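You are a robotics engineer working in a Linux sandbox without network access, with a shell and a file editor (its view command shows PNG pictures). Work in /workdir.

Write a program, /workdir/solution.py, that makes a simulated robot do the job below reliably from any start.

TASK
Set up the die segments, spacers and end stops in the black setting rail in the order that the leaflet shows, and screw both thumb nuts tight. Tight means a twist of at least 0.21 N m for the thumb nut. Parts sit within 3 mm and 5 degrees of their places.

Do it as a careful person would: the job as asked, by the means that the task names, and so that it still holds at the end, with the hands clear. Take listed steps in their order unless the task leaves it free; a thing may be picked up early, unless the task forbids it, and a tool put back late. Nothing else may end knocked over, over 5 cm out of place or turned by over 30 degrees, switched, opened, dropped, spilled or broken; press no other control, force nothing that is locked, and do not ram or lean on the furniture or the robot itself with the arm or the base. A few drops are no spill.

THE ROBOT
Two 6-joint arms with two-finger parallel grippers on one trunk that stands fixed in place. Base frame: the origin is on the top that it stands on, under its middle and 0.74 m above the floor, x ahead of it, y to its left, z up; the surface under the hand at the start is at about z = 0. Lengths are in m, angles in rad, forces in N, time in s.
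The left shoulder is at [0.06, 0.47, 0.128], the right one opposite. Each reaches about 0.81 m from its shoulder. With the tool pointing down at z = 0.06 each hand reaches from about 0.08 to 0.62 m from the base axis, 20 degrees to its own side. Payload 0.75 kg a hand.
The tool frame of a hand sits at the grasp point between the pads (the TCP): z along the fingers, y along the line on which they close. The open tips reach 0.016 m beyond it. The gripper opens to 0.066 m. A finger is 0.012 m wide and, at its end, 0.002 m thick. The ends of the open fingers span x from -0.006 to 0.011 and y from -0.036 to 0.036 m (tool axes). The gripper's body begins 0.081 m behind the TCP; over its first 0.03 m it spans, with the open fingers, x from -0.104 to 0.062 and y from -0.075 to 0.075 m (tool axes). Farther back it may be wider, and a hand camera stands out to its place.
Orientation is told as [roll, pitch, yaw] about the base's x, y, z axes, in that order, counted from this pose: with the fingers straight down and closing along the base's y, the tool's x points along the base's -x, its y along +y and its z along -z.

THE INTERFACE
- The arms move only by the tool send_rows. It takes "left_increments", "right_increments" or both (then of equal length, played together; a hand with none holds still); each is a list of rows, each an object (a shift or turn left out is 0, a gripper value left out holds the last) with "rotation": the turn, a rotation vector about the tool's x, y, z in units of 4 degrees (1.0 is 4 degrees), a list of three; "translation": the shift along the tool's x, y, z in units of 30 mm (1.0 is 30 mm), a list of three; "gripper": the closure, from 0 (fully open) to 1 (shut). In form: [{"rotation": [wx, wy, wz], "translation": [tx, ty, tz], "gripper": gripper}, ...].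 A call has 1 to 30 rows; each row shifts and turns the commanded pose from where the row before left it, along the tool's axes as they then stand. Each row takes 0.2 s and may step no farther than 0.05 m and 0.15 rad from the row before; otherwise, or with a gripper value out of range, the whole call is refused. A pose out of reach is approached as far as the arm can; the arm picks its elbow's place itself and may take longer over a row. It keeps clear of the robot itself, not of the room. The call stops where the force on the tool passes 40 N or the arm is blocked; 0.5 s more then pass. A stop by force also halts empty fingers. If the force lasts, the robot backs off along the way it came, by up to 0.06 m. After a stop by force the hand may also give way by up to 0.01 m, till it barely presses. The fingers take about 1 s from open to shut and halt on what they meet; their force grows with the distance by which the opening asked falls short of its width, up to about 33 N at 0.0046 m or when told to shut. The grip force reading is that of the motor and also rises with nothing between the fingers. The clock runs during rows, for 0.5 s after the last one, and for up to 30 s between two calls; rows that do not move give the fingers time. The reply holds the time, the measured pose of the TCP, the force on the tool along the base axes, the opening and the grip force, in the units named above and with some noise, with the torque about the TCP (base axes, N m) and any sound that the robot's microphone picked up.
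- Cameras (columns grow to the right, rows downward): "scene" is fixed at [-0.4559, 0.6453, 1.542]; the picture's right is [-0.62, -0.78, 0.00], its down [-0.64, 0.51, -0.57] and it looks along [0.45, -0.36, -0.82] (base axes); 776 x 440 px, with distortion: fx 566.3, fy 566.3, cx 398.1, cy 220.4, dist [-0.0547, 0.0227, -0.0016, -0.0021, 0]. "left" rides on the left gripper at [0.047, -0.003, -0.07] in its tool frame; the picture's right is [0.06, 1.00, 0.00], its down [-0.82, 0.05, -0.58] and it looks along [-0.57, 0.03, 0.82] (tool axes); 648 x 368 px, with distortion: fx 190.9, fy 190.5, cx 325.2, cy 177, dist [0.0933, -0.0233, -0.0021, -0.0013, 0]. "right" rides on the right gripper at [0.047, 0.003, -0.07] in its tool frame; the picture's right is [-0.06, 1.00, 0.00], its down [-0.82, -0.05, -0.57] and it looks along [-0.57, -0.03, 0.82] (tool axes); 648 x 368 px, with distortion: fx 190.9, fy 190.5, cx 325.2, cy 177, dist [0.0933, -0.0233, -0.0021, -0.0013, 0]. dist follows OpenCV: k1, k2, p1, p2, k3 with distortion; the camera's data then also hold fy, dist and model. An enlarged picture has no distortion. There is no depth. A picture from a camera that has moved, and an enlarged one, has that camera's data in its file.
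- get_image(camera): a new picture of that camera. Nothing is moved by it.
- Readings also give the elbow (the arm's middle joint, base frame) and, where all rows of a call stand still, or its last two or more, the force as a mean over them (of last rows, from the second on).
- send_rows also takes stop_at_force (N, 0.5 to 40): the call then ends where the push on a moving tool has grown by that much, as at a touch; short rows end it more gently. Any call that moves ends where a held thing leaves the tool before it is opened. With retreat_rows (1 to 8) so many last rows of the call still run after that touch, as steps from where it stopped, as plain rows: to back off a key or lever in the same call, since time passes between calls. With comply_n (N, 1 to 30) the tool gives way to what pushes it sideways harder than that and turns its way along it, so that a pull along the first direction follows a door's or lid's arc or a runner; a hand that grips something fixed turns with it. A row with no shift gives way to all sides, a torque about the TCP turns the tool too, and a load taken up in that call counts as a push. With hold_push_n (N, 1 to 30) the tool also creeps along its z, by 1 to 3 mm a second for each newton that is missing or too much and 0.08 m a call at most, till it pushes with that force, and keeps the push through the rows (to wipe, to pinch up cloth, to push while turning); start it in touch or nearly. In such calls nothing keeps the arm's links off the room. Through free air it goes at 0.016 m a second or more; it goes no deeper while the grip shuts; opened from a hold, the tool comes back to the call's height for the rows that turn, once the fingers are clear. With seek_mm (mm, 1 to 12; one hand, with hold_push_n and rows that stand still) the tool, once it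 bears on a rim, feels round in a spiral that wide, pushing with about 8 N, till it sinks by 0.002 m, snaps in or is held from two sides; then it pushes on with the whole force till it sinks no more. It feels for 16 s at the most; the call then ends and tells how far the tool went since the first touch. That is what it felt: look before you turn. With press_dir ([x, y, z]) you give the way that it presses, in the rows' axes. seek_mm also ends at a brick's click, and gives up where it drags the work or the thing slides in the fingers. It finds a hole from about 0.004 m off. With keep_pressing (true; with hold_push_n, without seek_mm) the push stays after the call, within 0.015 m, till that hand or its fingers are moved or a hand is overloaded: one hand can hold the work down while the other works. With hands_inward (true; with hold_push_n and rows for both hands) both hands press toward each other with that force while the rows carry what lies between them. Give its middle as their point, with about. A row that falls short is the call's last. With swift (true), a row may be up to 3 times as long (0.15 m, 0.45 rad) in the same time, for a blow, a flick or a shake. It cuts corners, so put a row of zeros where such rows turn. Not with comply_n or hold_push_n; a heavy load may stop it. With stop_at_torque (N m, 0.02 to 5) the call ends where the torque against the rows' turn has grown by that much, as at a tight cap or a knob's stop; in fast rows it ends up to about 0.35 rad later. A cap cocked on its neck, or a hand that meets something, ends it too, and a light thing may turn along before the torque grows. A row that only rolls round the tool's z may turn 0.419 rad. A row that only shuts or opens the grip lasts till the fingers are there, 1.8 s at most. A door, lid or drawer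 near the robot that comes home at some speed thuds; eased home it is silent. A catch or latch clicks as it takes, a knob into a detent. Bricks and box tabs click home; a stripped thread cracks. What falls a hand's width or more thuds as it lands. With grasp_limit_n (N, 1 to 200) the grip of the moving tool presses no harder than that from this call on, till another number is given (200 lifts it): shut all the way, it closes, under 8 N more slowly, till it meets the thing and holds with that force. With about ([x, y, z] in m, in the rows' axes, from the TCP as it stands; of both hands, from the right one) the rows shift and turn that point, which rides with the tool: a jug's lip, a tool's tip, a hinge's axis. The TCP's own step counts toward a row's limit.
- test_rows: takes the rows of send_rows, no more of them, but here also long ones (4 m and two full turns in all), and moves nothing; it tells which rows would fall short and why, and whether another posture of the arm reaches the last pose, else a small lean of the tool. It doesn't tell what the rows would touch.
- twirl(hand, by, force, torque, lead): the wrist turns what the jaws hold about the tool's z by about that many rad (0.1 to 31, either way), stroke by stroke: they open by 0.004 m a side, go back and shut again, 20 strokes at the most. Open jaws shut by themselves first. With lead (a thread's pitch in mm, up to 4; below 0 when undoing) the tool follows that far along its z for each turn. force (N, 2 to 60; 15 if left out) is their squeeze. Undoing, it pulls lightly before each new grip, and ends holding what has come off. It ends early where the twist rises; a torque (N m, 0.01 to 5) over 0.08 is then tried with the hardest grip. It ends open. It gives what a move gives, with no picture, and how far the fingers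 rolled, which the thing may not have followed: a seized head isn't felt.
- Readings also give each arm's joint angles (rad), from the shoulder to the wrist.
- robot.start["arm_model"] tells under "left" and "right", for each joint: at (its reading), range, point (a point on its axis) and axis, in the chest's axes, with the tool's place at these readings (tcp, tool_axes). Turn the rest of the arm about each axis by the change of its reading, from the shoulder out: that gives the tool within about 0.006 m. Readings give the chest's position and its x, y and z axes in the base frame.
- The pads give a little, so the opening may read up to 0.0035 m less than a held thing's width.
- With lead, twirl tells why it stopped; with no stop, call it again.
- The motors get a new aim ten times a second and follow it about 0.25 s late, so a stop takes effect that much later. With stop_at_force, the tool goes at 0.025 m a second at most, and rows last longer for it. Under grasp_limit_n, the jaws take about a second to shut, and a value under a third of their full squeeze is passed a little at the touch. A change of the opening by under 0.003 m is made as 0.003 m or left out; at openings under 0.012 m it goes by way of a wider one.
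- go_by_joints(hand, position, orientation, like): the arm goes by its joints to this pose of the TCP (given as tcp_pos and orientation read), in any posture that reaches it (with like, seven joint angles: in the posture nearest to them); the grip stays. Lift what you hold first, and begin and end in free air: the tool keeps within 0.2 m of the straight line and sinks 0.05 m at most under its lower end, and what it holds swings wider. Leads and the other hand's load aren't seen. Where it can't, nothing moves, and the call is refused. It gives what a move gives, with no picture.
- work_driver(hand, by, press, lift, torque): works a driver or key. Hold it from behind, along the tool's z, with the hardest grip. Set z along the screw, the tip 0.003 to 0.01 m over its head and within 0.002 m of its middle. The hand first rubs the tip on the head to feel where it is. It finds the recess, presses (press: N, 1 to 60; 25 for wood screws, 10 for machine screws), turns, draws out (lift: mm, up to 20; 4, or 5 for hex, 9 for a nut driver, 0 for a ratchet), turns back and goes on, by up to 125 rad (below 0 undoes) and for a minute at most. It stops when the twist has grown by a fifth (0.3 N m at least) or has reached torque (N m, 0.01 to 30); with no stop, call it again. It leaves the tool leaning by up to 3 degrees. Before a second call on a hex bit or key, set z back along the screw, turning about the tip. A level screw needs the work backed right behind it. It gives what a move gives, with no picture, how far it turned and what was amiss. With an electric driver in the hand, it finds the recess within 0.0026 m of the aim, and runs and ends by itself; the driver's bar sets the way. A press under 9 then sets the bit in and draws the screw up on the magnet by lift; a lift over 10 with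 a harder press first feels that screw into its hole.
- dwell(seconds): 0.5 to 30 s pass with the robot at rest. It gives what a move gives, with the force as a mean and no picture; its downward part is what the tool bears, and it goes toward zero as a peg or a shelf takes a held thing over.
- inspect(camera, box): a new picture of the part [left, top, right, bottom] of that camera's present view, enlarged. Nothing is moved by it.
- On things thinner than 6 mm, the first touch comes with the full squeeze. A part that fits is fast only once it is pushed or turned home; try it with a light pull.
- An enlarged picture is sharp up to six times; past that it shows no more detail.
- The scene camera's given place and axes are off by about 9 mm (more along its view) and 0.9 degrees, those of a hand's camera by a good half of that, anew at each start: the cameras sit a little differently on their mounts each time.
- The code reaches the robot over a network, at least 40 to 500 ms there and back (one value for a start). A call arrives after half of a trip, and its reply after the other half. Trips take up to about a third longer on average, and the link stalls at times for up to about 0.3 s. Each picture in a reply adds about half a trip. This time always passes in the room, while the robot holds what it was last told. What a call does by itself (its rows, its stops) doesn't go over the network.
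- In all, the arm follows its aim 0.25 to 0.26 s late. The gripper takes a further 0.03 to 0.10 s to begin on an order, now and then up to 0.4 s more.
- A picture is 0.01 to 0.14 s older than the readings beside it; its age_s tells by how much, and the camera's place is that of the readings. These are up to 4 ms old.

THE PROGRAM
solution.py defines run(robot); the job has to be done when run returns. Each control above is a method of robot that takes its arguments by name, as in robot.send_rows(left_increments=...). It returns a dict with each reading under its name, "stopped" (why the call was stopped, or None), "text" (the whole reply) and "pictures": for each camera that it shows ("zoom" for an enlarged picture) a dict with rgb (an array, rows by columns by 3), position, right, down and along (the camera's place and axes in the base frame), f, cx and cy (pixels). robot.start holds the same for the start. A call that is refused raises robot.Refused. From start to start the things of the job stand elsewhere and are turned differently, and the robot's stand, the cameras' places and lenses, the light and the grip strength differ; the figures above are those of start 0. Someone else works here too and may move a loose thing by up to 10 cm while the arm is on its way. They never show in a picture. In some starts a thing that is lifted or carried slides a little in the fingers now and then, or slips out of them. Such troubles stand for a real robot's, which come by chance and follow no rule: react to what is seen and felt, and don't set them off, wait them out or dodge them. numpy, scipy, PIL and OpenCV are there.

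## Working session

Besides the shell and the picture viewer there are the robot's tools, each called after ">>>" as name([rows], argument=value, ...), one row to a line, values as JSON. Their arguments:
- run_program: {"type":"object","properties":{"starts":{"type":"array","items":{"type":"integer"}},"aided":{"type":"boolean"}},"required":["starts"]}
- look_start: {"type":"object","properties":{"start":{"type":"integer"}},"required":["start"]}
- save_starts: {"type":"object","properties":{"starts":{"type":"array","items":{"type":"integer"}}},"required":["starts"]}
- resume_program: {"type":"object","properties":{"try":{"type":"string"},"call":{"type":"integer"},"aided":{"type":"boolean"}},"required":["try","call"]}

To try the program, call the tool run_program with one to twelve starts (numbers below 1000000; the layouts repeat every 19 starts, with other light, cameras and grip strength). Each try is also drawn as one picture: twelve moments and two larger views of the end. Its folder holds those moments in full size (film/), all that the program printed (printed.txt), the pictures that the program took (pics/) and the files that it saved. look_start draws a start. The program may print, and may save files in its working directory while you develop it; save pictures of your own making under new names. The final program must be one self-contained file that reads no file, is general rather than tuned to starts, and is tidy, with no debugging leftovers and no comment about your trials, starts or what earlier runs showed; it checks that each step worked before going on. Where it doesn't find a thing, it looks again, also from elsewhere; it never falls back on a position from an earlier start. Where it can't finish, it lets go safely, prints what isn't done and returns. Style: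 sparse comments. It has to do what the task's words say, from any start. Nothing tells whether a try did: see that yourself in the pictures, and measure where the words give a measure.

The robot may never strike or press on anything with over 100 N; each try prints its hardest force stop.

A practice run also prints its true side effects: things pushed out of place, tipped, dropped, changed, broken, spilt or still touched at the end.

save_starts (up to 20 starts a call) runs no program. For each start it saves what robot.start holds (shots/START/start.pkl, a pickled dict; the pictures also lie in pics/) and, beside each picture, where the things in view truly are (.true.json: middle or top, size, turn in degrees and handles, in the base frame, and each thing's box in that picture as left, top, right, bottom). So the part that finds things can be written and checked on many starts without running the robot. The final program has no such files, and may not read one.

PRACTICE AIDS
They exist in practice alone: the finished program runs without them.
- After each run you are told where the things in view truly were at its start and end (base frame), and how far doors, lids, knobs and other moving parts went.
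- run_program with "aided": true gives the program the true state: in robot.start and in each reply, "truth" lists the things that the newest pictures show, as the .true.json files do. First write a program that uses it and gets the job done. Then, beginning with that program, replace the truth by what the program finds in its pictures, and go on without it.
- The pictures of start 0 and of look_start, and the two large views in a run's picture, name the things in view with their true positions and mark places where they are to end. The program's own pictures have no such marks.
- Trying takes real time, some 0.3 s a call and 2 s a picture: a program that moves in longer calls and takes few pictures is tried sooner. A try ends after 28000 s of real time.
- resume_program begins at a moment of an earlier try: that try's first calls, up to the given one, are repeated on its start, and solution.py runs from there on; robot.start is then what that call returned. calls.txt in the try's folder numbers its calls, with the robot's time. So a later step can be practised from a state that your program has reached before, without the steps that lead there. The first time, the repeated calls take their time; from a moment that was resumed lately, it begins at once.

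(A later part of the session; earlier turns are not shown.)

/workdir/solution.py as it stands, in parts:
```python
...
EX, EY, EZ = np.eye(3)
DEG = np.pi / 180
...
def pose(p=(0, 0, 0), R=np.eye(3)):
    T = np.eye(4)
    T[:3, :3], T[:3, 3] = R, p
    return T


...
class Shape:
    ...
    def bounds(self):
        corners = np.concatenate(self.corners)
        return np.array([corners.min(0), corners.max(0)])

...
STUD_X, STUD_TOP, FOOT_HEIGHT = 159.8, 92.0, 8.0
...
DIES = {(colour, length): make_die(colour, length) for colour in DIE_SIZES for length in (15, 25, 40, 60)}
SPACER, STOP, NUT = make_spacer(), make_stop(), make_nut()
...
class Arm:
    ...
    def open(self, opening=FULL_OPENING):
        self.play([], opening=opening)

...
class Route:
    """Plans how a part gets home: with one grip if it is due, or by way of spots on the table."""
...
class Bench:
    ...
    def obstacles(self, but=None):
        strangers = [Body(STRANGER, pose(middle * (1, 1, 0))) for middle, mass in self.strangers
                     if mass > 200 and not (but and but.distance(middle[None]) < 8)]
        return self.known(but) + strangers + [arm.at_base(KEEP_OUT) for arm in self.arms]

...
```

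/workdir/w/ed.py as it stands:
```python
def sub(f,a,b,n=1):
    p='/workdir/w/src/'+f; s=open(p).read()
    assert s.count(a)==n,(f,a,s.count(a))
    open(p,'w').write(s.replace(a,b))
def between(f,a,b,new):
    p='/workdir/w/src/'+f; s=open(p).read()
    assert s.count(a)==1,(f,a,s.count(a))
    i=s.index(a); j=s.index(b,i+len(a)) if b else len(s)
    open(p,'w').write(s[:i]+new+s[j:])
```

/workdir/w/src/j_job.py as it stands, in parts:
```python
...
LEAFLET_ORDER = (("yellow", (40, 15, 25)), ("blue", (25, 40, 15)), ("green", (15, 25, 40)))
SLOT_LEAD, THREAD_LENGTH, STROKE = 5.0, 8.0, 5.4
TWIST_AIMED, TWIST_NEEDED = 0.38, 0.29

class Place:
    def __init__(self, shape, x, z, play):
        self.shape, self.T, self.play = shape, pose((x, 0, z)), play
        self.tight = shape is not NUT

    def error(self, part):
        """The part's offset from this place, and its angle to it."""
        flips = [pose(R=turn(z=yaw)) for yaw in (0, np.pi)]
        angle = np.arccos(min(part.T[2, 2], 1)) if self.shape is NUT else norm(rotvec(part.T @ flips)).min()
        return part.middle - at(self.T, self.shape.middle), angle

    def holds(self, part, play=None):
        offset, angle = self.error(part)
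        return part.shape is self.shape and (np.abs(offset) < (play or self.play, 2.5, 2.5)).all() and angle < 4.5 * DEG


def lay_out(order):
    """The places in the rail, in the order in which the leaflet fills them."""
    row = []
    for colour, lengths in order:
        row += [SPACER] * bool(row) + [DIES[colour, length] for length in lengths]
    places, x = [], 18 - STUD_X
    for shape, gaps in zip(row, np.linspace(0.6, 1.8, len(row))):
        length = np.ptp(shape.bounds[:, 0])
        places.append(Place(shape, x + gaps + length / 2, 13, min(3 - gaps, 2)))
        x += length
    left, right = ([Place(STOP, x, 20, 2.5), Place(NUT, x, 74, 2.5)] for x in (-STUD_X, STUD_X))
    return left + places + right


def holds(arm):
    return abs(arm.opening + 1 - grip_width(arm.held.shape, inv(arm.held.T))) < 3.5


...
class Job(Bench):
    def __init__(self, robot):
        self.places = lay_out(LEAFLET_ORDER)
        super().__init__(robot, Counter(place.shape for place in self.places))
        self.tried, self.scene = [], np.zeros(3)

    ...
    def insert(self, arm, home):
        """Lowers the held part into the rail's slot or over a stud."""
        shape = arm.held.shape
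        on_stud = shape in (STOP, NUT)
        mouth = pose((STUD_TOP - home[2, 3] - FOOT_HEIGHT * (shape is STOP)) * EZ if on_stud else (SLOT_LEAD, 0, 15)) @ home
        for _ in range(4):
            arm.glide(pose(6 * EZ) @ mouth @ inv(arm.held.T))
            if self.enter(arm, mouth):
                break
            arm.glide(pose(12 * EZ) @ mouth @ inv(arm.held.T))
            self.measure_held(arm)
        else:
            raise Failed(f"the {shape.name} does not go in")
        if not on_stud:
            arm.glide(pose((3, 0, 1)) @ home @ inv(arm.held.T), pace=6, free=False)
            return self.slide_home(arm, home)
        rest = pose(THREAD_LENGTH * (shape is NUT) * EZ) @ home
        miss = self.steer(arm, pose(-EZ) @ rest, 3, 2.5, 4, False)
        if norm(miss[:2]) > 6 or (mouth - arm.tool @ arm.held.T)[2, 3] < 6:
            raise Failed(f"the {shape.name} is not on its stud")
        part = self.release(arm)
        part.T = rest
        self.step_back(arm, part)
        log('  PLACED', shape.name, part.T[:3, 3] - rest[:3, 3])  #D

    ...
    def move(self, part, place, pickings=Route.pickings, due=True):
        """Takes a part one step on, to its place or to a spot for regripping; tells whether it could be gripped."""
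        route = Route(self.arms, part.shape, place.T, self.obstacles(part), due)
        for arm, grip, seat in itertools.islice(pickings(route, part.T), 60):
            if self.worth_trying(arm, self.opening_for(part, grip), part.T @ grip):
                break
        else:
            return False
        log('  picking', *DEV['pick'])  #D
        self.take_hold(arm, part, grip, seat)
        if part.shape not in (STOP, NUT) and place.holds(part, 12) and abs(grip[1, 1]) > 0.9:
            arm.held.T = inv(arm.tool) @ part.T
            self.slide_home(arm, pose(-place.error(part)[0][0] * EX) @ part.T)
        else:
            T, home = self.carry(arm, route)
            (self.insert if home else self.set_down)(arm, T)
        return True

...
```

```bash
cd /workdir && rm -rf w/src_036 && cp -r w/src w/src_036 && cat w/ed.py && python3 - <<'E'
exec(open('/workdir/w/ed.py').read())
sub('j_job.py','''SLOT_LEAD, THREAD_LENGTH, STROKE = 5.0, 8.0, 5.4
''','''SLOT_LEAD, JOINT_GAP, STUD_PLAY, THREAD_LENGTH, STROKE = 5.0, 0.3, 0.8, 8.0, 5.4
''')
sub('j_job.py','''    def __init__(self, shape, x, z, play):
        self.shape, self.T, self.play = shape, pose((x, 0, z)), play
''','''    def __init__(self, shape, x, z, bias=0.0):
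        self.shape, self.T, self.bias = shape, pose((x, 0, z)), bias
''')
sub('j_job.py','''    def holds(self, part, play=None):
        offset, angle = self.error(part)
        return part.shape is self.shape and (np.abs(offset) < (play or self.play, 2.5, 2.5)).all() and angle < 4.5 * DEG
''','''    def holds(self, part, play=2.3):
        offset, angle = self.error(part)
        return part.shape is self.shape and (np.abs(offset) < (play, 2.5, 2.5)).all() and angle < 4.5 * DEG
''')
between('j_job.py','def lay_out(order):','def holds(arm):','''def lay_out(order):
    """The places in the leaflet's order. The row is aimed a little inwards to leave the stops room."""
    row = []
    for colour, lengths in order:
        row += [SPACER] * bool(row) + [DIES[colour, length] for length in lengths]
    lengths = np.array([np.ptp(shape.bounds[:, 0]) for shape in row])
    middles = STOP.bounds[1, 0] - STUD_X + np.cumsum(lengths + JOINT_GAP) - lengths / 2
    left, right = ([Place(STOP, x, 20), Place(NUT, x, 74)] for x in (-STUD_X, STUD_X))
    return left + [Place(shape, x, 13, 0.1 - STUD_PLAY * x / middles[-1]) for shape, x in zip(row, middles)] + right


''')
sub('j_job.py','''        rest = pose(THREAD_LENGTH * (shape is NUT) * EZ) @ home
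''','''        rest = pose(THREAD_LENGTH * EZ if shape is NUT else STUD_PLAY * EX) @ home
''')
sub('j_job.py','''Route(self.arms, part.shape, place.T, self.obstacles(part), due)''','''Route(self.arms, part.shape, pose(place.bias * EX) @ place.T, self.obstacles(part), due)''')
sub('j_job.py','''pose(-place.error(part)[0][0] * EX) @ part.T)''','''pose((place.bias - place.error(part)[0][0]) * EX) @ part.T)''')
E
sed -n 1,45p w/src/j_job.py; grep -n "\.play" w/src/*.py w/dev.py; w/mk.sh 60; python3 -c "
import solution as s
for p in s.lay_out(s.LEAFLET_ORDER): print(p.shape.name, p.T[0,3].round(2), round(p.bias,2))"
```

```text
def sub(f,a,b,n=1):
    p='/workdir/w/src/'+f; s=open(p).read()
    assert s.count(a)==n,(f,a,s.count(a))
    open(p,'w').write(s.replace(a,b))
def between(f,a,b,new):
    p='/workdir/w/src/'+f; s=open(p).read()
    assert s.count(a)==1,(f,a,s.count(a))
    i=s.index(a); j=s.index(b,i+len(a)) if b else len(s)
    open(p,'w').write(s[:i]+new+s[j:])


# ---------------------------------------------------------------- the job

LEAFLET_ORDER = (("yellow", (40, 15, 25)), ("blue", (25, 40, 15)), ("green", (15, 25, 40)))
SLOT_LEAD, JOINT_GAP, STUD_PLAY, THREAD_LENGTH, STROKE = 5.0, 0.3, 0.8, 8.0, 5.4
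TWIST_AIMED, TWIST_NEEDED = 0.38, 0.29


class Place:
    def __init__(self, shape, x, z, bias=0.0):
        self.shape, self.T, self.bias = shape, pose((x, 0, z)), bias
        self.tight = shape is not NUT

    def error(self, part):
        """The part's offset from this place, and its angle to it."""
        flips = [pose(R=turn(z=yaw)) for yaw in (0, np.pi)]
        angle = np.arccos(min(part.T[2, 2], 1)) if self.shape is NUT else norm(rotvec(part.T @ flips)).min()
        return part.middle - at(self.T, self.shape.middle), angle

    def holds(self, part, play=2.3):
        offset, angle = self.error(part)
        return part.shape is self.shape and (np.abs(offset) < (play, 2.5, 2.5)).all() and angle < 4.5 * DEG


def lay_out(order):
    """The places in the leaflet's order. The row is aimed a little inwards to leave the stops room."""
    row = []
    for colour, lengths in order:
        row += [SPACER] * bool(row) + [DIES[colour, length] for length in lengths]
    lengths = np.array([np.ptp(shape.bounds[:, 0]) for shape in row])
    middles = STOP.bounds[1, 0] - STUD_X + np.cumsum(lengths + JOINT_GAP) - lengths / 2
    left, right = ([Place(STOP, x, 20), Place(NUT, x, 74)] for x in (-STUD_X, STUD_X))
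    return left + [Place(shape, x, 13, 0.1 - STUD_PLAY * x / middles[-1]) for shape, x in zip(row, middles)] + right


def holds(arm):
    return abs(arm.opening + 1 - grip_width(arm.held.shape, inv(arm.held.T))) < 3.5


def upended(stop, view):
    """Whether an end stop's dark feet show on the face that is taken for its top."""
    spots = at(stop.T, lattice([-14, -12, 12, 14], [-3, 0, 3], [STOP.bounds[1, 2]]))
    spots = spots[view.sees(spots, [stop])]
    return look_up(paints(view.rgb, view.table)["dark"], view.project(spots)).sum() > max(0.6 * len(spots), 6)
w/src/e_arm.py:259:        self.play([], opening=opening)
w/src/e_arm.py:262:        self.play([], 1, opening=0, grasp_limit_n=force)
w/src/e_arm.py:278:        self.play(commands, rest, **options)
end stop -159.8 0.0
thumb nut -159.8 0.0
yellow 40 mm die segment -121.5 0.9
yellow 15 mm die segment -93.7 0.72
yellow 25 mm die segment -73.4 0.58
spacer -50.6 0.43
blue 25 mm die segment -27.8 0.28
blue 40 mm die segment 5.0 0.07
blue 15 mm die segment 32.8 -0.12
spacer 50.6 -0.23
green 15 mm die segment 68.4 -0.35
green 25 mm die segment 88.7 -0.48
green 40 mm die segment 121.5 -0.7
end stop 159.8 0.0
thumb nut 159.8 0.0
```

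```bash
cd /workdir && cat w/dev.py && cat w/sm.py
```

```text
# ================================================================ development only
import pickle, time, traceback, os
np.set_printoptions(suppress=True,linewidth=200,precision=1,legacy='1.25')
DEV=dict(n=0,t=0.,f=None,t0=time.time(),on=False)
def log(*a):
    s=f"{DEV['n']:4} {DEV['t']:5.0f} "+' '.join(f'{x:.2f}' if isinstance(x,float) else ' '.join(str(x).split()).replace('[ ','[').replace(' ]',']') if not isinstance(x,str) else x for x in a)
    if DEV['on']:
        with open('log.txt','a') as f: f.write(s+'\n')
    else: print(s)
class _P(pickle.Pickler):
    def persistent_id(s,o):
        if isinstance(o,Shape):
            if o.name=='fingers': return ('f',float(np.round(2*(o.corners[0][0,1]+.15),3)))
            return ('s',_shapes().index(o))
        if o is DEV.get('robot',s): return ('r',)
        if isinstance(o,type) and globals().get(o.__name__) is o and o.__module__==Shape.__module__: return ('c',o.__name__)
class _U(pickle.Unpickler):
    def persistent_load(s,p):
        return {'f':lambda:make_fingers(p[1]),'s':lambda:_shapes()[p[1]],'r':lambda:DEV.get('robot'),'c':lambda:globals()[p[1]]}[p[0]]()
def _shapes(): return PARTS+[RAIL.shape,RACKS[0].shape,RACKS[1].shape,LEAFLET,POST,PEDESTAL,STRANGER,UPPER_LINK,LOWER_LINK,PALM,FIXTURE]
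def dump(o,f):
    with open(f,'wb') as h: _P(h).dump(o)
def undump(f): return _U(open(f,'rb')).load()
def log_call(arm,control,args,r):
    DEV['n']+=1; DEV['t']=r.get('time',DEV['t'])
    if r.get('stopped') or 'out of reach' in r['text']: log('  STOP',control,r['stopped'],r['text'][:200].replace('\n',' | '))
    for l in r['text'].split('\n'):
        if 'sound' in l.lower() or 'heard' in l.lower(): log('  SOUND',l)
    if r.get('truth'): DEV['truth']=r['truth']
    with open('calls.log','a') as f: f.write(f"{DEV['n']} {DEV['t']} {arm.side} {control} {np.round(arm.tool[:3,3],2).tolist()} q {np.round(arm.q,4).tolist()} c {np.round(unchain(inv(arm.shoulder)@arm.command),4).tolist()} w {arm.opening:.1f} {r.get(arm.side+'_gripper_force')} F {arm.force.tolist()}\n")
def log_view(arm,v):
    v.n=DEV['n']; DEV['W']=arm.cal.base@inv(arm.shoulder); d=dict(v.__dict__); d['rgb']=cv2.imencode('.jpg',v.rgb,[cv2.IMWRITE_JPEG_QUALITY,99,cv2.IMWRITE_JPEG_SAMPLING_FACTOR,cv2.IMWRITE_JPEG_SAMPLING_FACTOR_444])[1]
    d['valid']=None if v.valid is None else np.packbits(v.valid); d['tool']=arm.cal.tool(v.q); d['held']=arm.held; d['side']=arm.side
    dump(d,f'v{v.n:04}.pk')
def load_view(f):
    v=View.__new__(View); v.__dict__=undump(f); v.rgb=cv2.imdecode(v.rgb,1)
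    if v.valid is not None: v.valid=np.unpackbits(v.valid).reshape(v.rgb.shape[:2]).astype(bool)
    return v
def overlay(v,bodies,others=(),gamma=.65):
    im=(255*(v.rgb[...,::-1]/255.)**gamma).astype(np.uint8).copy()
    for b,col in zip(bodies,((0,255,255),(255,0,255),(255,255,0))):
        for u in edge_points(v,b,others,5)[1]: cv2.circle(im,(int(round(u[0])),int(round(u[1]))),int(v.valid is None and b is bodies[0]),col,-1)
    return im[::-1,::-1]
def log_fit(kind,fit,guess,views,others,tool=np.eye(4)):
    R=tool[:3,:3]
    log('   ',kind,fit.shape.name[:9],'n',fit.count,'sup',float(fit.support),'moved',(fit.middle-guess.middle)@R,rotvec(fit.T@inv(guess.T))@R/DEG,'at',fit.middle)
    if DEV['on']:
        cv2.imwrite(f'o{views[0].n:04}_{kind}.jpg',overlay(views[0],[fit],others))
        dump(dict(fit=Body(fit.shape,fit.T),guess=Body(guess.shape,guess.T),others=[Body(b.shape,b.T) for b in others],views=[v.n for v in views]),f'f{views[0].n:04}_{kind}.pk')
def log_identify(m,views,best,leaning):
    if best is None: return log('    identify none',m,leaning)
    riv=max([g.merit for g in best.fits if g.shape is not best.shape or norm(g.middle-best.middle)>3],default=0); del best.fits
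    log('    identify',best.shape.name[:9],best.middle,'up',best.T[:3,2],'sup',float(best.support),'paint',float(best.paint),'merit',int(best.merit),'rival',float(riv/best.merit),leaning)
def log_rail(job,arm):
    v=arm.photo(); o=job.parts+[Body(arm.held.shape,arm.tool@arm.held.T,1)]; p=(arm.tool@arm.held.T)[:3,3]
    f=Fit(RAIL.shape,np.eye(4),[v],o,[2]*3+[.01]*3,(3,1.5,.8),p)
    log('    rail n',f.count,'sup',float(f.support),at(f.T,p)-p,rotvec(f.T)/DEG); cv2.imwrite(f'o{v.n:04}_rail.jpg',overlay(v,[f],o))
def checkpoint(job):
    DEV['steps']=DEV.get('steps',0)+1
    if DEV['steps']>STEPS: raise Failed('steps')
    dump(job,f"c{DEV['n']:04}.pk"); log('CHECKPOINT real',int(time.time()-DEV['t0']),'cpu',int(time.process_time()))
def run(robot):
    DEV.update(robot=robot,on=True); cv2.setNumThreads(1)
    try:
        if RESUME:
            job=undump(RESUME); DEV['n']=int(RESUME[-7:-3])
            for a in job.arms:
                a.note(robot.start)
                if norm(apart(a.read,a.command)[:3])>25 or norm(apart(a.read,a.command)[3:])>.1: a.command=a.read
        else:
            job=Job(robot); succeeds(job.explore,3)
        succeeds(job.work,1); succeeds(job.wind_up,3)
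        log('END', [place.shape.name for place in job.unfinished()])
    except Exception:
        log(traceback.format_exc())
    print('\n'*3000)
import sys,glob,re
# one-glance summary of runs
for d in sorted(glob.glob(f'/workdir/runs/{sys.argv[1]}*'),key=lambda d:int(d.split('start')[1])):
    try: L=open(d+'/log.txt').read().split('\n')
    except Exception: continue
    P=[re.search(r'\[\s*(\S+)',l)[1] for l in L if 'PLACED' in l]
    print('==',d.split('/')[-1],'placed',len(P),'setdowns',sum('set down' in l for l in L),"dips",sum(" dip " in l for l in L),([l for l in L if 'CHECKP' in l] or [''])[-1].replace('CHECKPOINT',''))
    k=0
    for l in L:
        if 'not properly' in l: continue
        if re.search('TROUBLE|DRAG|CRAMPED|SELFDROP|AUDIT|END|Error',l) or ' STOP ' in l and 'torque grew' not in l and 'left the tool' not in l:
            k+=1
            if k<26 or 'END' in l: print('  ',re.sub(' +',' ',l).replace('; the commanded pose is now the measured one','').replace(' mm die segment','')[:130])
```

>>> run_program(starts=[130,38,61,50,39,34,48,36], aided=true)

```text
start 130: the program ran to its end; ended at 1332 s after 969 calls; force stops 0; side effects: none; picture: runs/037_start130/film.png
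truly, at the start (base frame, m): end stop middle [0.218, 0.412, 0.047], turned -90.0 degrees; long yellow die segment middle [0.381, 0.385, 0.031], turned 124.0 degrees; short yellow die segment middle [0.217, 0.349, 0.044], turned -90.0 degrees; middle yellow die segment middle [0.33, 0.151, 0.031], turned -87.0 degrees; spacer block middle [0.263, 0.488, 0.022], turned 12.0 degrees; middle blue die segment middle [0.372, -0.199, 0.031], turned 25.0 degrees; long blue die segment middle [0.368, 0.07, 0.031], turned -18.0 degrees; short blue die segment middle [0.302, 0.371, 0.044], turned -90.0 degrees; spacer block middle [0.096, -0.359, 0.022], turned -97.0 degrees; short green die segment middle [0.218, -0.408, 0.044], turned -90.0 degrees; middle green die segment middle [0.145, -0.468, 0.054], turned 100.0 degrees; long green die segment middle [0.384, -0.136, 0.031], turned 2.0 degrees; end stop middle [0.218, -0.472, 0.047], turned -90.0 degrees; thumb nut middle [0.142, 0.001, 0.009], turned -5.0 degrees; thumb nut middle [0.201, -0.563, 0.009], turned 150.0 degrees; longest green die segment middle [0.303, -0.46, 0.044], turned -90.0 degrees
truly, at the end (base frame, m): end stop middle [0.26, 0.129, 0.047], turned -90.0 degrees; long yellow die segment middle [0.26, 0.091, 0.044], turned 90.0 degrees; short yellow die segment middle [0.26, 0.064, 0.044], turned 90.0 degrees; middle yellow die segment middle [0.26, 0.044, 0.044], turned -90.0 degrees; spacer block middle [0.26, 0.021, 0.035], turned -90.0 degrees; middle blue die segment middle [0.26, -0.002, 0.044], turned 90.0 degrees; long blue die segment middle [0.26, -0.034, 0.044], turned -90.0 degrees; short blue die segment middle [0.26, -0.062, 0.044], turned -90.0 degrees; spacer block middle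 [0.26, -0.079, 0.035], turned -90.0 degrees; short green die segment middle [0.26, -0.097, 0.044], turned 90.0 degrees; middle green die segment middle [0.26, -0.118, 0.044], turned 90.0 degrees; long green die segment middle [0.26, -0.151, 0.044], turned -90.0 degrees; end stop middle [0.26, -0.19, 0.047], turned 90.0 degrees; thumb nut middle [0.26, 0.13, 0.083], turned -112.0 degrees; thumb nut middle [0.26, -0.19, 0.083], turned -133.0 degrees; longest green die segment middle [0.303, -0.46, 0.044], turned -90.0 degrees

start 38: the program ran to its end; ended at 854 s after 501 calls; force stops 18, the hardest at 40 N; side effects: ds blue40 is still touched; picture: runs/037_start38/film.png
truly, at the start (base frame, m): end stop middle [0.318, 0.412, 0.047], turned -90.0 degrees; long yellow die segment middle [0.273, -0.101, 0.031], turned 38.0 degrees; short yellow die segment middle [0.317, 0.349, 0.044], turned -90.0 degrees; middle yellow die segment middle [0.265, 0.246, 0.031], turned 120.0 degrees; spacer block middle [0.264, 0.383, 0.022], turned -1.0 degrees; middle blue die segment middle [0.352, -0.242, 0.027], turned 26.0 degrees; long blue die segment middle [0.285, 0.074, 0.031], turned -58.0 degrees; short blue die segment middle [0.403, 0.371, 0.044], turned -90.0 degrees; spacer block middle [0.462, -0.305, 0.022], turned 9.0 degrees; short green die segment middle [0.317, -0.408, 0.044], turned -90.0 degrees; middle green die segment middle [0.205, -0.038, 0.031], turned 46.0 degrees; long green die segment middle [0.446, -0.114, 0.013], turned -112.0 degrees; end stop middle [0.318, -0.472, 0.047], turned -90.0 degrees; thumb nut middle [0.133, 0.124, 0.009], turned -127.0 degrees; thumb nut middle [0.514, -0.209, 0.009], turned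 -59.0 degrees; longest blue die segment middle [0.403, -0.337, 0.044], turned -90.0 degrees
truly, at the end (base frame, m): end stop middle [0.36, 0.13, 0.047], turned -90.0 degrees; long yellow die segment middle [0.36, 0.092, 0.044], turned -90.0 degrees; short yellow die segment middle [0.36, 0.065, 0.044], turned -90.0 degrees; middle yellow die segment middle [0.36, 0.043, 0.044], turned 90.0 degrees; spacer block middle [0.36, 0.02, 0.035], turned 90.0 degrees; middle blue die segment middle [0.36, -0.003, 0.044], turned -90.0 degrees; long blue die segment middle [0.205, -0.141, 0.053], turned 94.0 degrees; short blue die segment middle [0.403, 0.371, 0.044], turned -90.0 degrees; spacer block middle [0.462, -0.305, 0.022], turned 9.0 degrees; short green die segment middle [0.317, -0.408, 0.044], turned -90.0 degrees; middle green die segment middle [0.205, -0.038, 0.031], turned 46.0 degrees; long green die segment middle [0.446, -0.114, 0.013], turned -112.0 degrees; end stop middle [0.318, -0.472, 0.047], turned -90.0 degrees; thumb nut middle [0.36, 0.13, 0.083], turned 157.0 degrees; thumb nut middle [0.514, -0.209, 0.009], turned -59.0 degrees; longest green die segment middle [0.403, -0.46, 0.044], turned -90.0 degrees

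start 61: the program ran to its end; ended at 1642 s after 834 calls; force stops 0; side effects: none; picture: runs/037_start61/film.png
truly, at the start (base frame, m): end stop middle [0.317, 0.412, 0.047], turned -90.0 degrees; long yellow die segment middle [0.41, 0.519, 0.031], turned 28.0 degrees; short yellow die segment middle [0.317, 0.349, 0.044], turned -90.0 degrees; middle yellow die segment middle [0.238, 0.409, 0.031], turned 94.0 degrees; spacer block middle [0.207, 0.173, 0.022], turned 128.0 degrees; middle blue die segment middle [0.413, 0.021, 0.031], turned -82.0 degrees; long blue die segment middle [0.467, 0.488, 0.031], turned 79.0 degrees; short blue die segment middle [0.402, 0.371, 0.044], turned -90.0 degrees; spacer block middle [0.36, -0.349, 0.026], turned 90.0 degrees; short green die segment middle [0.318, -0.408, 0.044], turned -90.0 degrees; middle green die segment middle [0.435, -0.168, 0.031], turned -166.0 degrees; long green die segment middle [0.237, -0.217, 0.031], turned 21.0 degrees; end stop middle [0.318, -0.472, 0.047], turned -90.0 degrees; thumb nut middle [0.29, -0.051, 0.009], turned 55.0 degrees; thumb nut middle [0.51, -0.399, 0.009], turned 13.0 degrees; longest yellow die segment middle [0.402, 0.302, 0.044], turned -90.0 degrees
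truly, at the end (base frame, m): end stop middle [0.36, 0.129, 0.047], turned -90.0 degrees; long yellow die segment middle [0.36, 0.091, 0.044], turned -90.0 degrees; short yellow die segment middle [0.36, 0.064, 0.044], turned -90.0 degrees; middle yellow die segment middle [0.36, 0.044, 0.044], turned 90.0 degrees; spacer block middle [0.36, 0.021, 0.035], turned -90.0 degrees; middle blue die segment middle [0.36, -0.002, 0.044], turned -90.0 degrees; long blue die segment middle [0.36, -0.035, 0.044], turned -90.0 degrees; short blue die segment middle [0.36, -0.062, 0.044], turned 90.0 degrees; spacer block middle [0.36, -0.08, 0.035], turned 90.0 degrees; short green die segment middle [0.36, -0.098, 0.044], turned -90.0 degrees; middle green die segment middle [0.36, -0.118, 0.044], turned -90.0 degrees; long green die segment middle [0.36, -0.151, 0.044], turned 90.0 degrees; end stop middle [0.36, -0.19, 0.047], turned 90.0 degrees; thumb nut middle [0.36, 0.13, 0.083], turned 35.0 degrees; thumb nut middle [0.36, -0.19, 0.083], turned -3.0 degrees; longest green die segment middle [0.403, -0.46, 0.044], turned -90.0 degrees

start 50: the program ran to its end; ended at 1192 s after 806 calls; force stops 0; side effects: none; picture: runs/037_start50/film.png
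truly, at the start (base frame, m): end stop middle [0.317, 0.412, 0.047], turned -90.0 degrees; long yellow die segment middle [0.379, 0.508, 0.031], turned 148.0 degrees; short yellow die segment middle [0.317, 0.349, 0.044], turned -90.0 degrees; middle yellow die segment middle [0.272, -0.025, 0.031], turned -137.0 degrees; spacer block middle [0.237, 0.36, 0.022], turned -120.0 degrees; middle blue die segment middle [0.429, -0.063, 0.031], turned 93.0 degrees; long blue die segment middle [0.263, 0.089, 0.012], turned 90.0 degrees; short blue die segment middle [0.402, 0.371, 0.044], turned -90.0 degrees; spacer block middle [0.263, -0.172, 0.01], turned 73.0 degrees; short green die segment middle [0.318, -0.408, 0.044], turned -90.0 degrees; middle green die segment middle [0.267, -0.226, 0.031], turned 45.0 degrees; long green die segment middle [0.183, -0.014, 0.031], turned 127.0 degrees; end stop middle [0.318, -0.472, 0.047], turned -90.0 degrees; thumb nut middle [0.192, -0.139, 0.009], turned -111.0 degrees; thumb nut middle [0.261, -0.127, 0.009], turned -24.0 degrees; longest blue die segment middle [0.403, -0.337, 0.044], turned -90.0 degrees
truly, at the end (base frame, m): end stop middle [0.36, 0.129, 0.047], turned -90.0 degrees; long yellow die segment middle [0.36, 0.091, 0.044], turned 90.0 degrees; short yellow die segment middle [0.36, 0.064, 0.044], turned -90.0 degrees; middle yellow die segment middle [0.36, 0.044, 0.044], turned -90.0 degrees; spacer block middle [0.36, 0.021, 0.035], turned -90.0 degrees; middle blue die segment middle [0.36, -0.001, 0.044], turned 90.0 degrees; long blue die segment middle [0.36, -0.034, 0.044], turned 90.0 degrees; short blue die segment middle [0.36, -0.061, 0.044], turned -91.0 degrees; spacer block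 middle [0.36, -0.079, 0.035], turned -91.0 degrees; short green die segment middle [0.36, -0.097, 0.044], turned -90.0 degrees; middle green die segment middle [0.36, -0.117, 0.044], turned -90.0 degrees; long green die segment middle [0.36, -0.15, 0.044], turned -90.0 degrees; end stop middle [0.36, -0.19, 0.047], turned -90.0 degrees; thumb nut middle [0.36, -0.19, 0.083], turned -86.0 degrees; thumb nut middle [0.36, 0.13, 0.083], turned -39.0 degrees; longest green die segment middle [0.403, -0.46, 0.044], turned -90.0 degrees

start 39: the program ran to its end; ended at 909 s after 644 calls; force stops 0; side effects: none; picture: runs/037_start39/film.png
truly, at the start (base frame, m): end stop middle [0.267, 0.412, 0.047], turned -90.0 degrees; long yellow die segment middle [0.211, 0.398, 0.031], turned 29.0 degrees; short yellow die segment middle [0.267, 0.349, 0.044], turned -90.0 degrees; middle yellow die segment middle [0.265, 0.496, 0.031], turned 149.0 degrees; spacer block middle [0.222, 0.236, 0.022], turned 170.0 degrees; middle blue die segment middle [0.186, 0.003, 0.031], turned -140.0 degrees; long blue die segment middle [0.166, 0.294, 0.031], turned 131.0 degrees; short blue die segment middle [0.352, 0.371, 0.044], turned -90.0 degrees; spacer block middle [0.197, -0.24, 0.022], turned 53.0 degrees; short green die segment middle [0.268, -0.408, 0.044], turned -90.0 degrees; long green die segment middle [0.391, -0.194, 0.031], turned -168.0 degrees; end stop middle [0.268, -0.472, 0.047], turned -90.0 degrees; thumb nut middle [0.169, -0.129, 0.009], turned -138.0 degrees; thumb nut middle [0.253, -0.029, 0.009], turned 178.0 degrees; leaflet middle [0.533, -0.034, 0.133], turned -92.0 degrees; longest yellow die segment middle [0.352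, 0.302, 0.044], turned -90.0 degrees
truly, at the end (base frame, m): end stop middle [0.31, 0.129, 0.047], turned 90.0 degrees; long yellow die segment middle [0.31, 0.091, 0.044], turned -90.0 degrees; short yellow die segment middle [0.31, 0.064, 0.044], turned -90.0 degrees; middle yellow die segment middle [0.31, 0.043, 0.044], turned 90.0 degrees; spacer block middle [0.31, 0.021, 0.035], turned -90.0 degrees; middle blue die segment middle [0.31, -0.002, 0.044], turned -90.0 degrees; long blue die segment middle [0.31, -0.034, 0.044], turned 91.0 degrees; short blue die segment middle [0.31, -0.062, 0.044], turned 91.0 degrees; spacer block middle [0.31, -0.079, 0.035], turned 91.0 degrees; short green die segment middle [0.31, -0.097, 0.044], turned 91.0 degrees; middle green die segment middle [0.31, -0.117, 0.044], turned 90.0 degrees; long green die segment middle [0.31, -0.15, 0.044], turned -90.0 degrees; end stop middle [0.311, -0.19, 0.047], turned 90.0 degrees; thumb nut middle [0.31, -0.19, 0.083], turned -131.0 degrees; thumb nut middle [0.31, 0.13, 0.083], turned 158.0 degrees; longest green die segment middle [0.353, -0.46, 0.044], turned -90.0 degrees

start 34: the program ran to its end; ended at 1092 s after 691 calls; force stops 0; side effects: none; picture: runs/037_start34/film.png
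truly, at the start (base frame, m): end stop middle [0.317, 0.412, 0.047], turned -90.0 degrees; long yellow die segment middle [0.211, 0.332, 0.031], turned 144.0 degrees; short yellow die segment middle [0.317, 0.349, 0.044], turned -90.0 degrees; middle yellow die segment middle [0.261, 0.413, 0.031], turned 156.0 degrees; spacer block middle [0.359, 0.316, 0.028], turned -133.0 degrees; middle blue die segment middle [0.324, -0.559, 0.031], turned 82.0 degrees; long blue die segment middle [0.262, 0.09, 0.031], turned -78.0 degrees; short blue die segment middle [0.402, 0.371, 0.044], turned -90.0 degrees; spacer block middle [0.362, -0.412, 0.028], turned 150.0 degrees; short green die segment middle [0.318, -0.408, 0.044], turned -90.0 degrees; middle green die segment middle [0.455, -0.436, 0.031], turned 82.0 degrees; long green die segment middle [0.265, -0.147, 0.031], turned -153.0 degrees; end stop middle [0.318, -0.472, 0.047], turned -90.0 degrees; thumb nut middle [0.437, -0.039, 0.009], turned -151.0 degrees; thumb nut middle [0.099, -0.106, 0.009], turned 145.0 degrees; longest yellow die segment middle [0.402, 0.302, 0.044], turned -90.0 degrees
truly, at the end (base frame, m): end stop middle [0.36, 0.13, 0.047], turned -90.0 degrees; long yellow die segment middle [0.36, 0.092, 0.044], turned 90.0 degrees; short yellow die segment middle [0.36, 0.064, 0.044], turned 90.0 degrees; middle yellow die segment middle [0.36, 0.044, 0.044], turned -90.0 degrees; spacer block middle [0.36, 0.022, 0.035], turned -90.0 degrees; middle blue die segment middle [0.36, -0.001, 0.044], turned 91.0 degrees; long blue die segment middle [0.36, -0.033, 0.044], turned -89.0 degrees; short blue die segment middle [0.36, -0.061, 0.044], turned -90.0 degrees; spacer block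 middle [0.36, -0.08, 0.035], turned -90.0 degrees; short green die segment middle [0.36, -0.097, 0.044], turned -90.0 degrees; middle green die segment middle [0.36, -0.117, 0.044], turned 90.0 degrees; long green die segment middle [0.36, -0.15, 0.044], turned 90.0 degrees; end stop middle [0.36, -0.19, 0.047], turned 90.0 degrees; thumb nut middle [0.36, 0.13, 0.083], turned 50.0 degrees; thumb nut middle [0.36, -0.19, 0.083], turned 129.0 degrees; longest green die segment middle [0.403, -0.46, 0.044], turned -90.0 degrees

start 48: the program ran to its end; ended at 1234 s after 741 calls; force stops 0; side effects: none; picture: runs/037_start48/film.png
truly, at the start (base frame, m): end stop middle [0.267, 0.462, 0.047], turned -90.0 degrees; long yellow die segment middle [0.265, 0.168, 0.031], turned 180.0 degrees; short yellow die segment middle [0.267, 0.399, 0.044], turned -90.0 degrees; middle yellow die segment middle [0.156, 0.256, 0.031], turned -14.0 degrees; spacer block middle [0.302, 0.52, 0.022], turned 48.0 degrees; middle blue die segment middle [0.116, -0.139, 0.031], turned 31.0 degrees; long blue die segment middle [0.377, -0.015, 0.031], turned 10.0 degrees; short blue die segment middle [0.352, 0.421, 0.044], turned -90.0 degrees; spacer block middle [0.137, -0.214, 0.022], turned 49.0 degrees; short green die segment middle [0.268, -0.358, 0.044], turned -90.0 degrees; middle green die segment middle [0.168, -0.152, 0.031], turned 27.0 degrees; long green die segment middle [0.413, -0.077, 0.013], turned -95.0 degrees; end stop middle [0.268, -0.422, 0.047], turned -90.0 degrees; thumb nut middle [0.171, 0.098, 0.009], turned -22.0 degrees; thumb nut middle [0.377, 0.173, 0.009], turned 16.0 degrees; longest blue die segment middle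 [0.353, -0.287, 0.044], turned -90.0 degrees
truly, at the end (base frame, m): end stop middle [0.31, 0.179, 0.047], turned -90.0 degrees; long yellow die segment middle [0.31, 0.14, 0.044], turned -90.0 degrees; short yellow die segment middle [0.31, 0.113, 0.044], turned -90.0 degrees; middle yellow die segment middle [0.31, 0.093, 0.044], turned -90.0 degrees; spacer block middle [0.31, 0.07, 0.035], turned 90.0 degrees; middle blue die segment middle [0.31, 0.048, 0.044], turned 90.0 degrees; long blue die segment middle [0.31, 0.015, 0.044], turned 90.0 degrees; short blue die segment middle [0.31, -0.012, 0.044], turned -90.0 degrees; spacer block middle [0.31, -0.03, 0.035], turned 90.0 degrees; short green die segment middle [0.31, -0.047, 0.044], turned 90.0 degrees; middle green die segment middle [0.31, -0.067, 0.044], turned 90.0 degrees; long green die segment middle [0.31, -0.1, 0.044], turned 90.0 degrees; end stop middle [0.31, -0.14, 0.047], turned 90.0 degrees; thumb nut middle [0.31, -0.14, 0.083], turned -161.0 degrees; thumb nut middle [0.31, 0.18, 0.083], turned 18.0 degrees; longest green die segment middle [0.353, -0.41, 0.044], turned -90.0 degrees

start 36: the program ran to its end; ended at 981 s after 610 calls; force stops 0; side effects: none; picture: runs/037_start36/film.png
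truly, at the start (base frame, m): end stop middle [0.317, 0.412, 0.047], turned -90.0 degrees; long yellow die segment middle [0.469, 0.182, 0.031], turned 10.0 degrees; short yellow die segment middle [0.317, 0.349, 0.044], turned -90.0 degrees; middle yellow die segment middle [0.22, 0.075, 0.031], turned 55.0 degrees; spacer block middle [0.417, 0.517, 0.022], turned -93.0 degrees; middle blue die segment middle [0.29, -0.015, 0.031], turned 36.0 degrees; long blue die segment middle [0.256, 0.454, 0.031], turned -166.0 degrees; short blue die segment middle [0.402, 0.371, 0.044], turned -90.0 degrees; spacer block middle [0.26, -0.11, 0.01], turned 37.0 degrees; short green die segment middle [0.318, -0.408, 0.044], turned -90.0 degrees; middle green die segment middle [0.39, -0.541, 0.031], turned 72.0 degrees; long green die segment middle [0.267, -0.547, 0.031], turned -24.0 degrees; end stop middle [0.318, -0.472, 0.047], turned -90.0 degrees; thumb nut middle [0.436, 0.093, 0.009], turned -138.0 degrees; thumb nut middle [0.469, -0.22, 0.009], turned 84.0 degrees; longest yellow die segment middle [0.402, 0.302, 0.044], turned -90.0 degrees
truly, at the end (base frame, m): end stop middle [0.359, 0.13, 0.047], turned -90.0 degrees; long yellow die segment middle [0.36, 0.092, 0.044], turned 90.0 degrees; short yellow die segment middle [0.36, 0.065, 0.044], turned 90.0 degrees; middle yellow die segment middle [0.36, 0.045, 0.044], turned -90.0 degrees; spacer block middle [0.36, 0.022, 0.035], turned 90.0 degrees; middle blue die segment middle [0.36, -0.002, 0.044], turned 90.0 degrees; long blue die segment middle [0.36, -0.034, 0.044], turned -90.0 degrees; short blue die segment middle [0.36, -0.062, 0.044], turned -90.0 degrees; spacer block middle [0.36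, -0.079, 0.035], turned -90.0 degrees; short green die segment middle [0.36, -0.097, 0.044], turned -90.0 degrees; middle green die segment middle [0.36, -0.117, 0.044], turned 89.0 degrees; long green die segment middle [0.36, -0.151, 0.044], turned -90.0 degrees; end stop middle [0.36, -0.19, 0.047], turned 90.0 degrees; thumb nut middle [0.36, 0.13, 0.083], turned -176.0 degrees; thumb nut middle [0.36, -0.19, 0.083], turned 92.0 degrees; longest green die segment middle [0.403, -0.46, 0.044], turned -90.0 degrees
```

```bash
cd /workdir && python3 w/sm.py 037
```

```text
== 037_start34 placed 15 setdowns 2 dips 37  676  1060  real 1054 cpu 76
    690 1086 AUDIT [-0.1 -0.3 0.6 -0.4 -0.7 -1. -1.3 -1.6 -2.1 -1. -1.1 -1.2 -1.6 0.6 -0.1]
    691 1092 END []
== 037_start36 placed 15 setdowns 1 dips 35  595   952  real 957 cpu 71
    609 976 AUDIT [-0.2 0.3 -0.8 -0.7 -0.9 -1. -0. -0.3 -1.2 -0.9 -1.4 -1.5 -0.4 -0. 0.1]
    610 981 END []
== 037_start38 placed 7 setdowns 1 dips 18  497   847  real 979 cpu 151
    376 620 TROUBLE the right arm: stopped in row 8 (right hand): the held thing left the tool
    395 653 TROUBLE the fingers missed the blue 40
    415 686 TROUBLE the fingers missed the blue 40
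    435 725 TROUBLE the fingers missed the blue 40
    455 766 TROUBLE the fingers missed the blue 40
    484 826 STOP send_rows stopped in row 9 (left hand): the force on the tool passed its limit at 40 N (the readings are from after 
    484 826 TROUBLE the left arm: stopped in row 9 (left hand): the force on the tool passed its limit at 40 N (the readings are from
    485 828 STOP send_rows stopped in row 6 (left hand): the force on the tool passed its limit at 40 N (the readings are from after 
    485 828 TROUBLE the left arm: stopped in row 6 (left hand): the force on the tool passed its limit at 40 N (the readings are from
    486 829 STOP send_rows stopped in row 5 (left hand): the force on the tool passed its limit at 40 N (the readings are from after 
    486 829 TROUBLE the left arm: stopped in row 5 (left hand): the force on the tool passed its limit at 40 N (the readings are from
    487 831 STOP send_rows stopped in row 5 (left hand): the force on the tool passed its limit at 40 N (the readings are from after 
    487 831 TROUBLE the left arm: stopped in row 5 (left hand): the force on the tool passed its limit at 40 N (the readings are from
    488 832 STOP send_rows stopped in row 5 (left hand): the force on the tool passed its limit at 40 N (the readings are from after 
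    488 832 TROUBLE the left arm: stopped in row 5 (left hand): the force on the tool passed its limit at 40 N (the readings are from
    489 834 STOP send_rows stopped in row 5 (left hand): the force on the tool passed its limit at 40 N (the readings are from after 
    489 834 TROUBLE the left arm: stopped in row 5 (left hand): the force on the tool passed its limit at 40 N (the readings are from
    490 836 STOP send_rows stopped in row 5 (left hand): the force on the tool passed its limit at 40 N (the readings are from after 
    490 836 TROUBLE the left arm: stopped in row 5 (left hand): the force on the tool passed its limit at 40 N (the readings are from
    491 837 STOP send_rows stopped in row 5 (left hand): the force on the tool passed its limit at 40 N (the readings are from after 
    491 837 TROUBLE the left arm: stopped in row 5 (left hand): the force on the tool passed its limit at 40 N (the readings are from
    492 839 STOP send_rows stopped in row 5 (left hand): the force on the tool passed its limit at 40 N (the readings are from after 
    492 839 TROUBLE the left arm: stopped in row 5 (left hand): the force on the tool passed its limit at 40 N (the readings are from
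    493 841 STOP send_rows stopped in row 5 (left hand): the force on the tool passed its limit at 40 N (the readings are from after 
    493 841 TROUBLE the left arm: stopped in row 5 (left hand): the force on the tool passed its limit at 40 N (the readings are from
    501 854 END ['blue 40', 'blue 15', 'spacer', 'green 15', 'green 25', 'green 40', 'end stop', 'thumb nut']
== 037_start39 placed 15 setdowns 1 dips 46  629   881  real 905 cpu 56
    643 904 AUDIT [0.7 0.2 0.5 0.8 0.4 -0.5 0.2 -0.3 -1.2 -1.4 -1.2 -1.4 -1.6 0.2 -0.1]
    644 909 END []
== 037_start48 placed 15 setdowns 2 dips 85  726  1202  real 1217 cpu 82
    148 261 TROUBLE the thumb nut does not go in
    740 1228 AUDIT [0.5 0.1 1.8 1.6 1.2 1. 0.7 0.1 0. -0.1 -0.2 -0.6 -0.9 1.1 0.5]
    741 1234 END []
== 037_start50 placed 16 setdowns 4 dips 71  791  1164  real 1155 cpu 80
    683 996 TROUBLE the right arm: stopped in row 7 (right hand): the held thing left the tool
    805 1188 AUDIT [0.2 -0.2 -0.2 -0.6 -0.6 -0.7 -0.6 -1.3 -1.8 -1.2 -0.9 -1.5 -1.8 0.1 -0.3]
    806 1192 END []
== 037_start61 placed 15 setdowns 5 dips 35  819  1610  real 1706 cpu 269
    544 1145 TROUBLE the spacer is not where it was
    833 1635 AUDIT [0.7 0.1 0.3 -0.1 -0.4 -0.4 0.5 -0.1 -0.2 -0.2 -0.2 -0.4 -0.7 0.3 -0.1]
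    834 1641 END []
== 037_start130 placed 15 setdowns 3 dips 156  953  1301  real 1432 cpu 123
    163 235 TROUBLE the thumb nut does not go in
    263 360 TROUBLE the thumb nut does not go in
    719 958 TROUBLE the green 25 cannot be reached
    771 1056 picking right cost 4.44 grip z [-0. -1. -0.2] y [1. -0. 0.] CRAMPED [0. 5.9 34.]
    968 1327 AUDIT [1.3 0.5 0.4 1.1 -0.1 -0.1 -0.4 -0.8 -0.9 -1.1 0.2 -0.1 0.2 0.8 0.3]
    969 1332 END []
```

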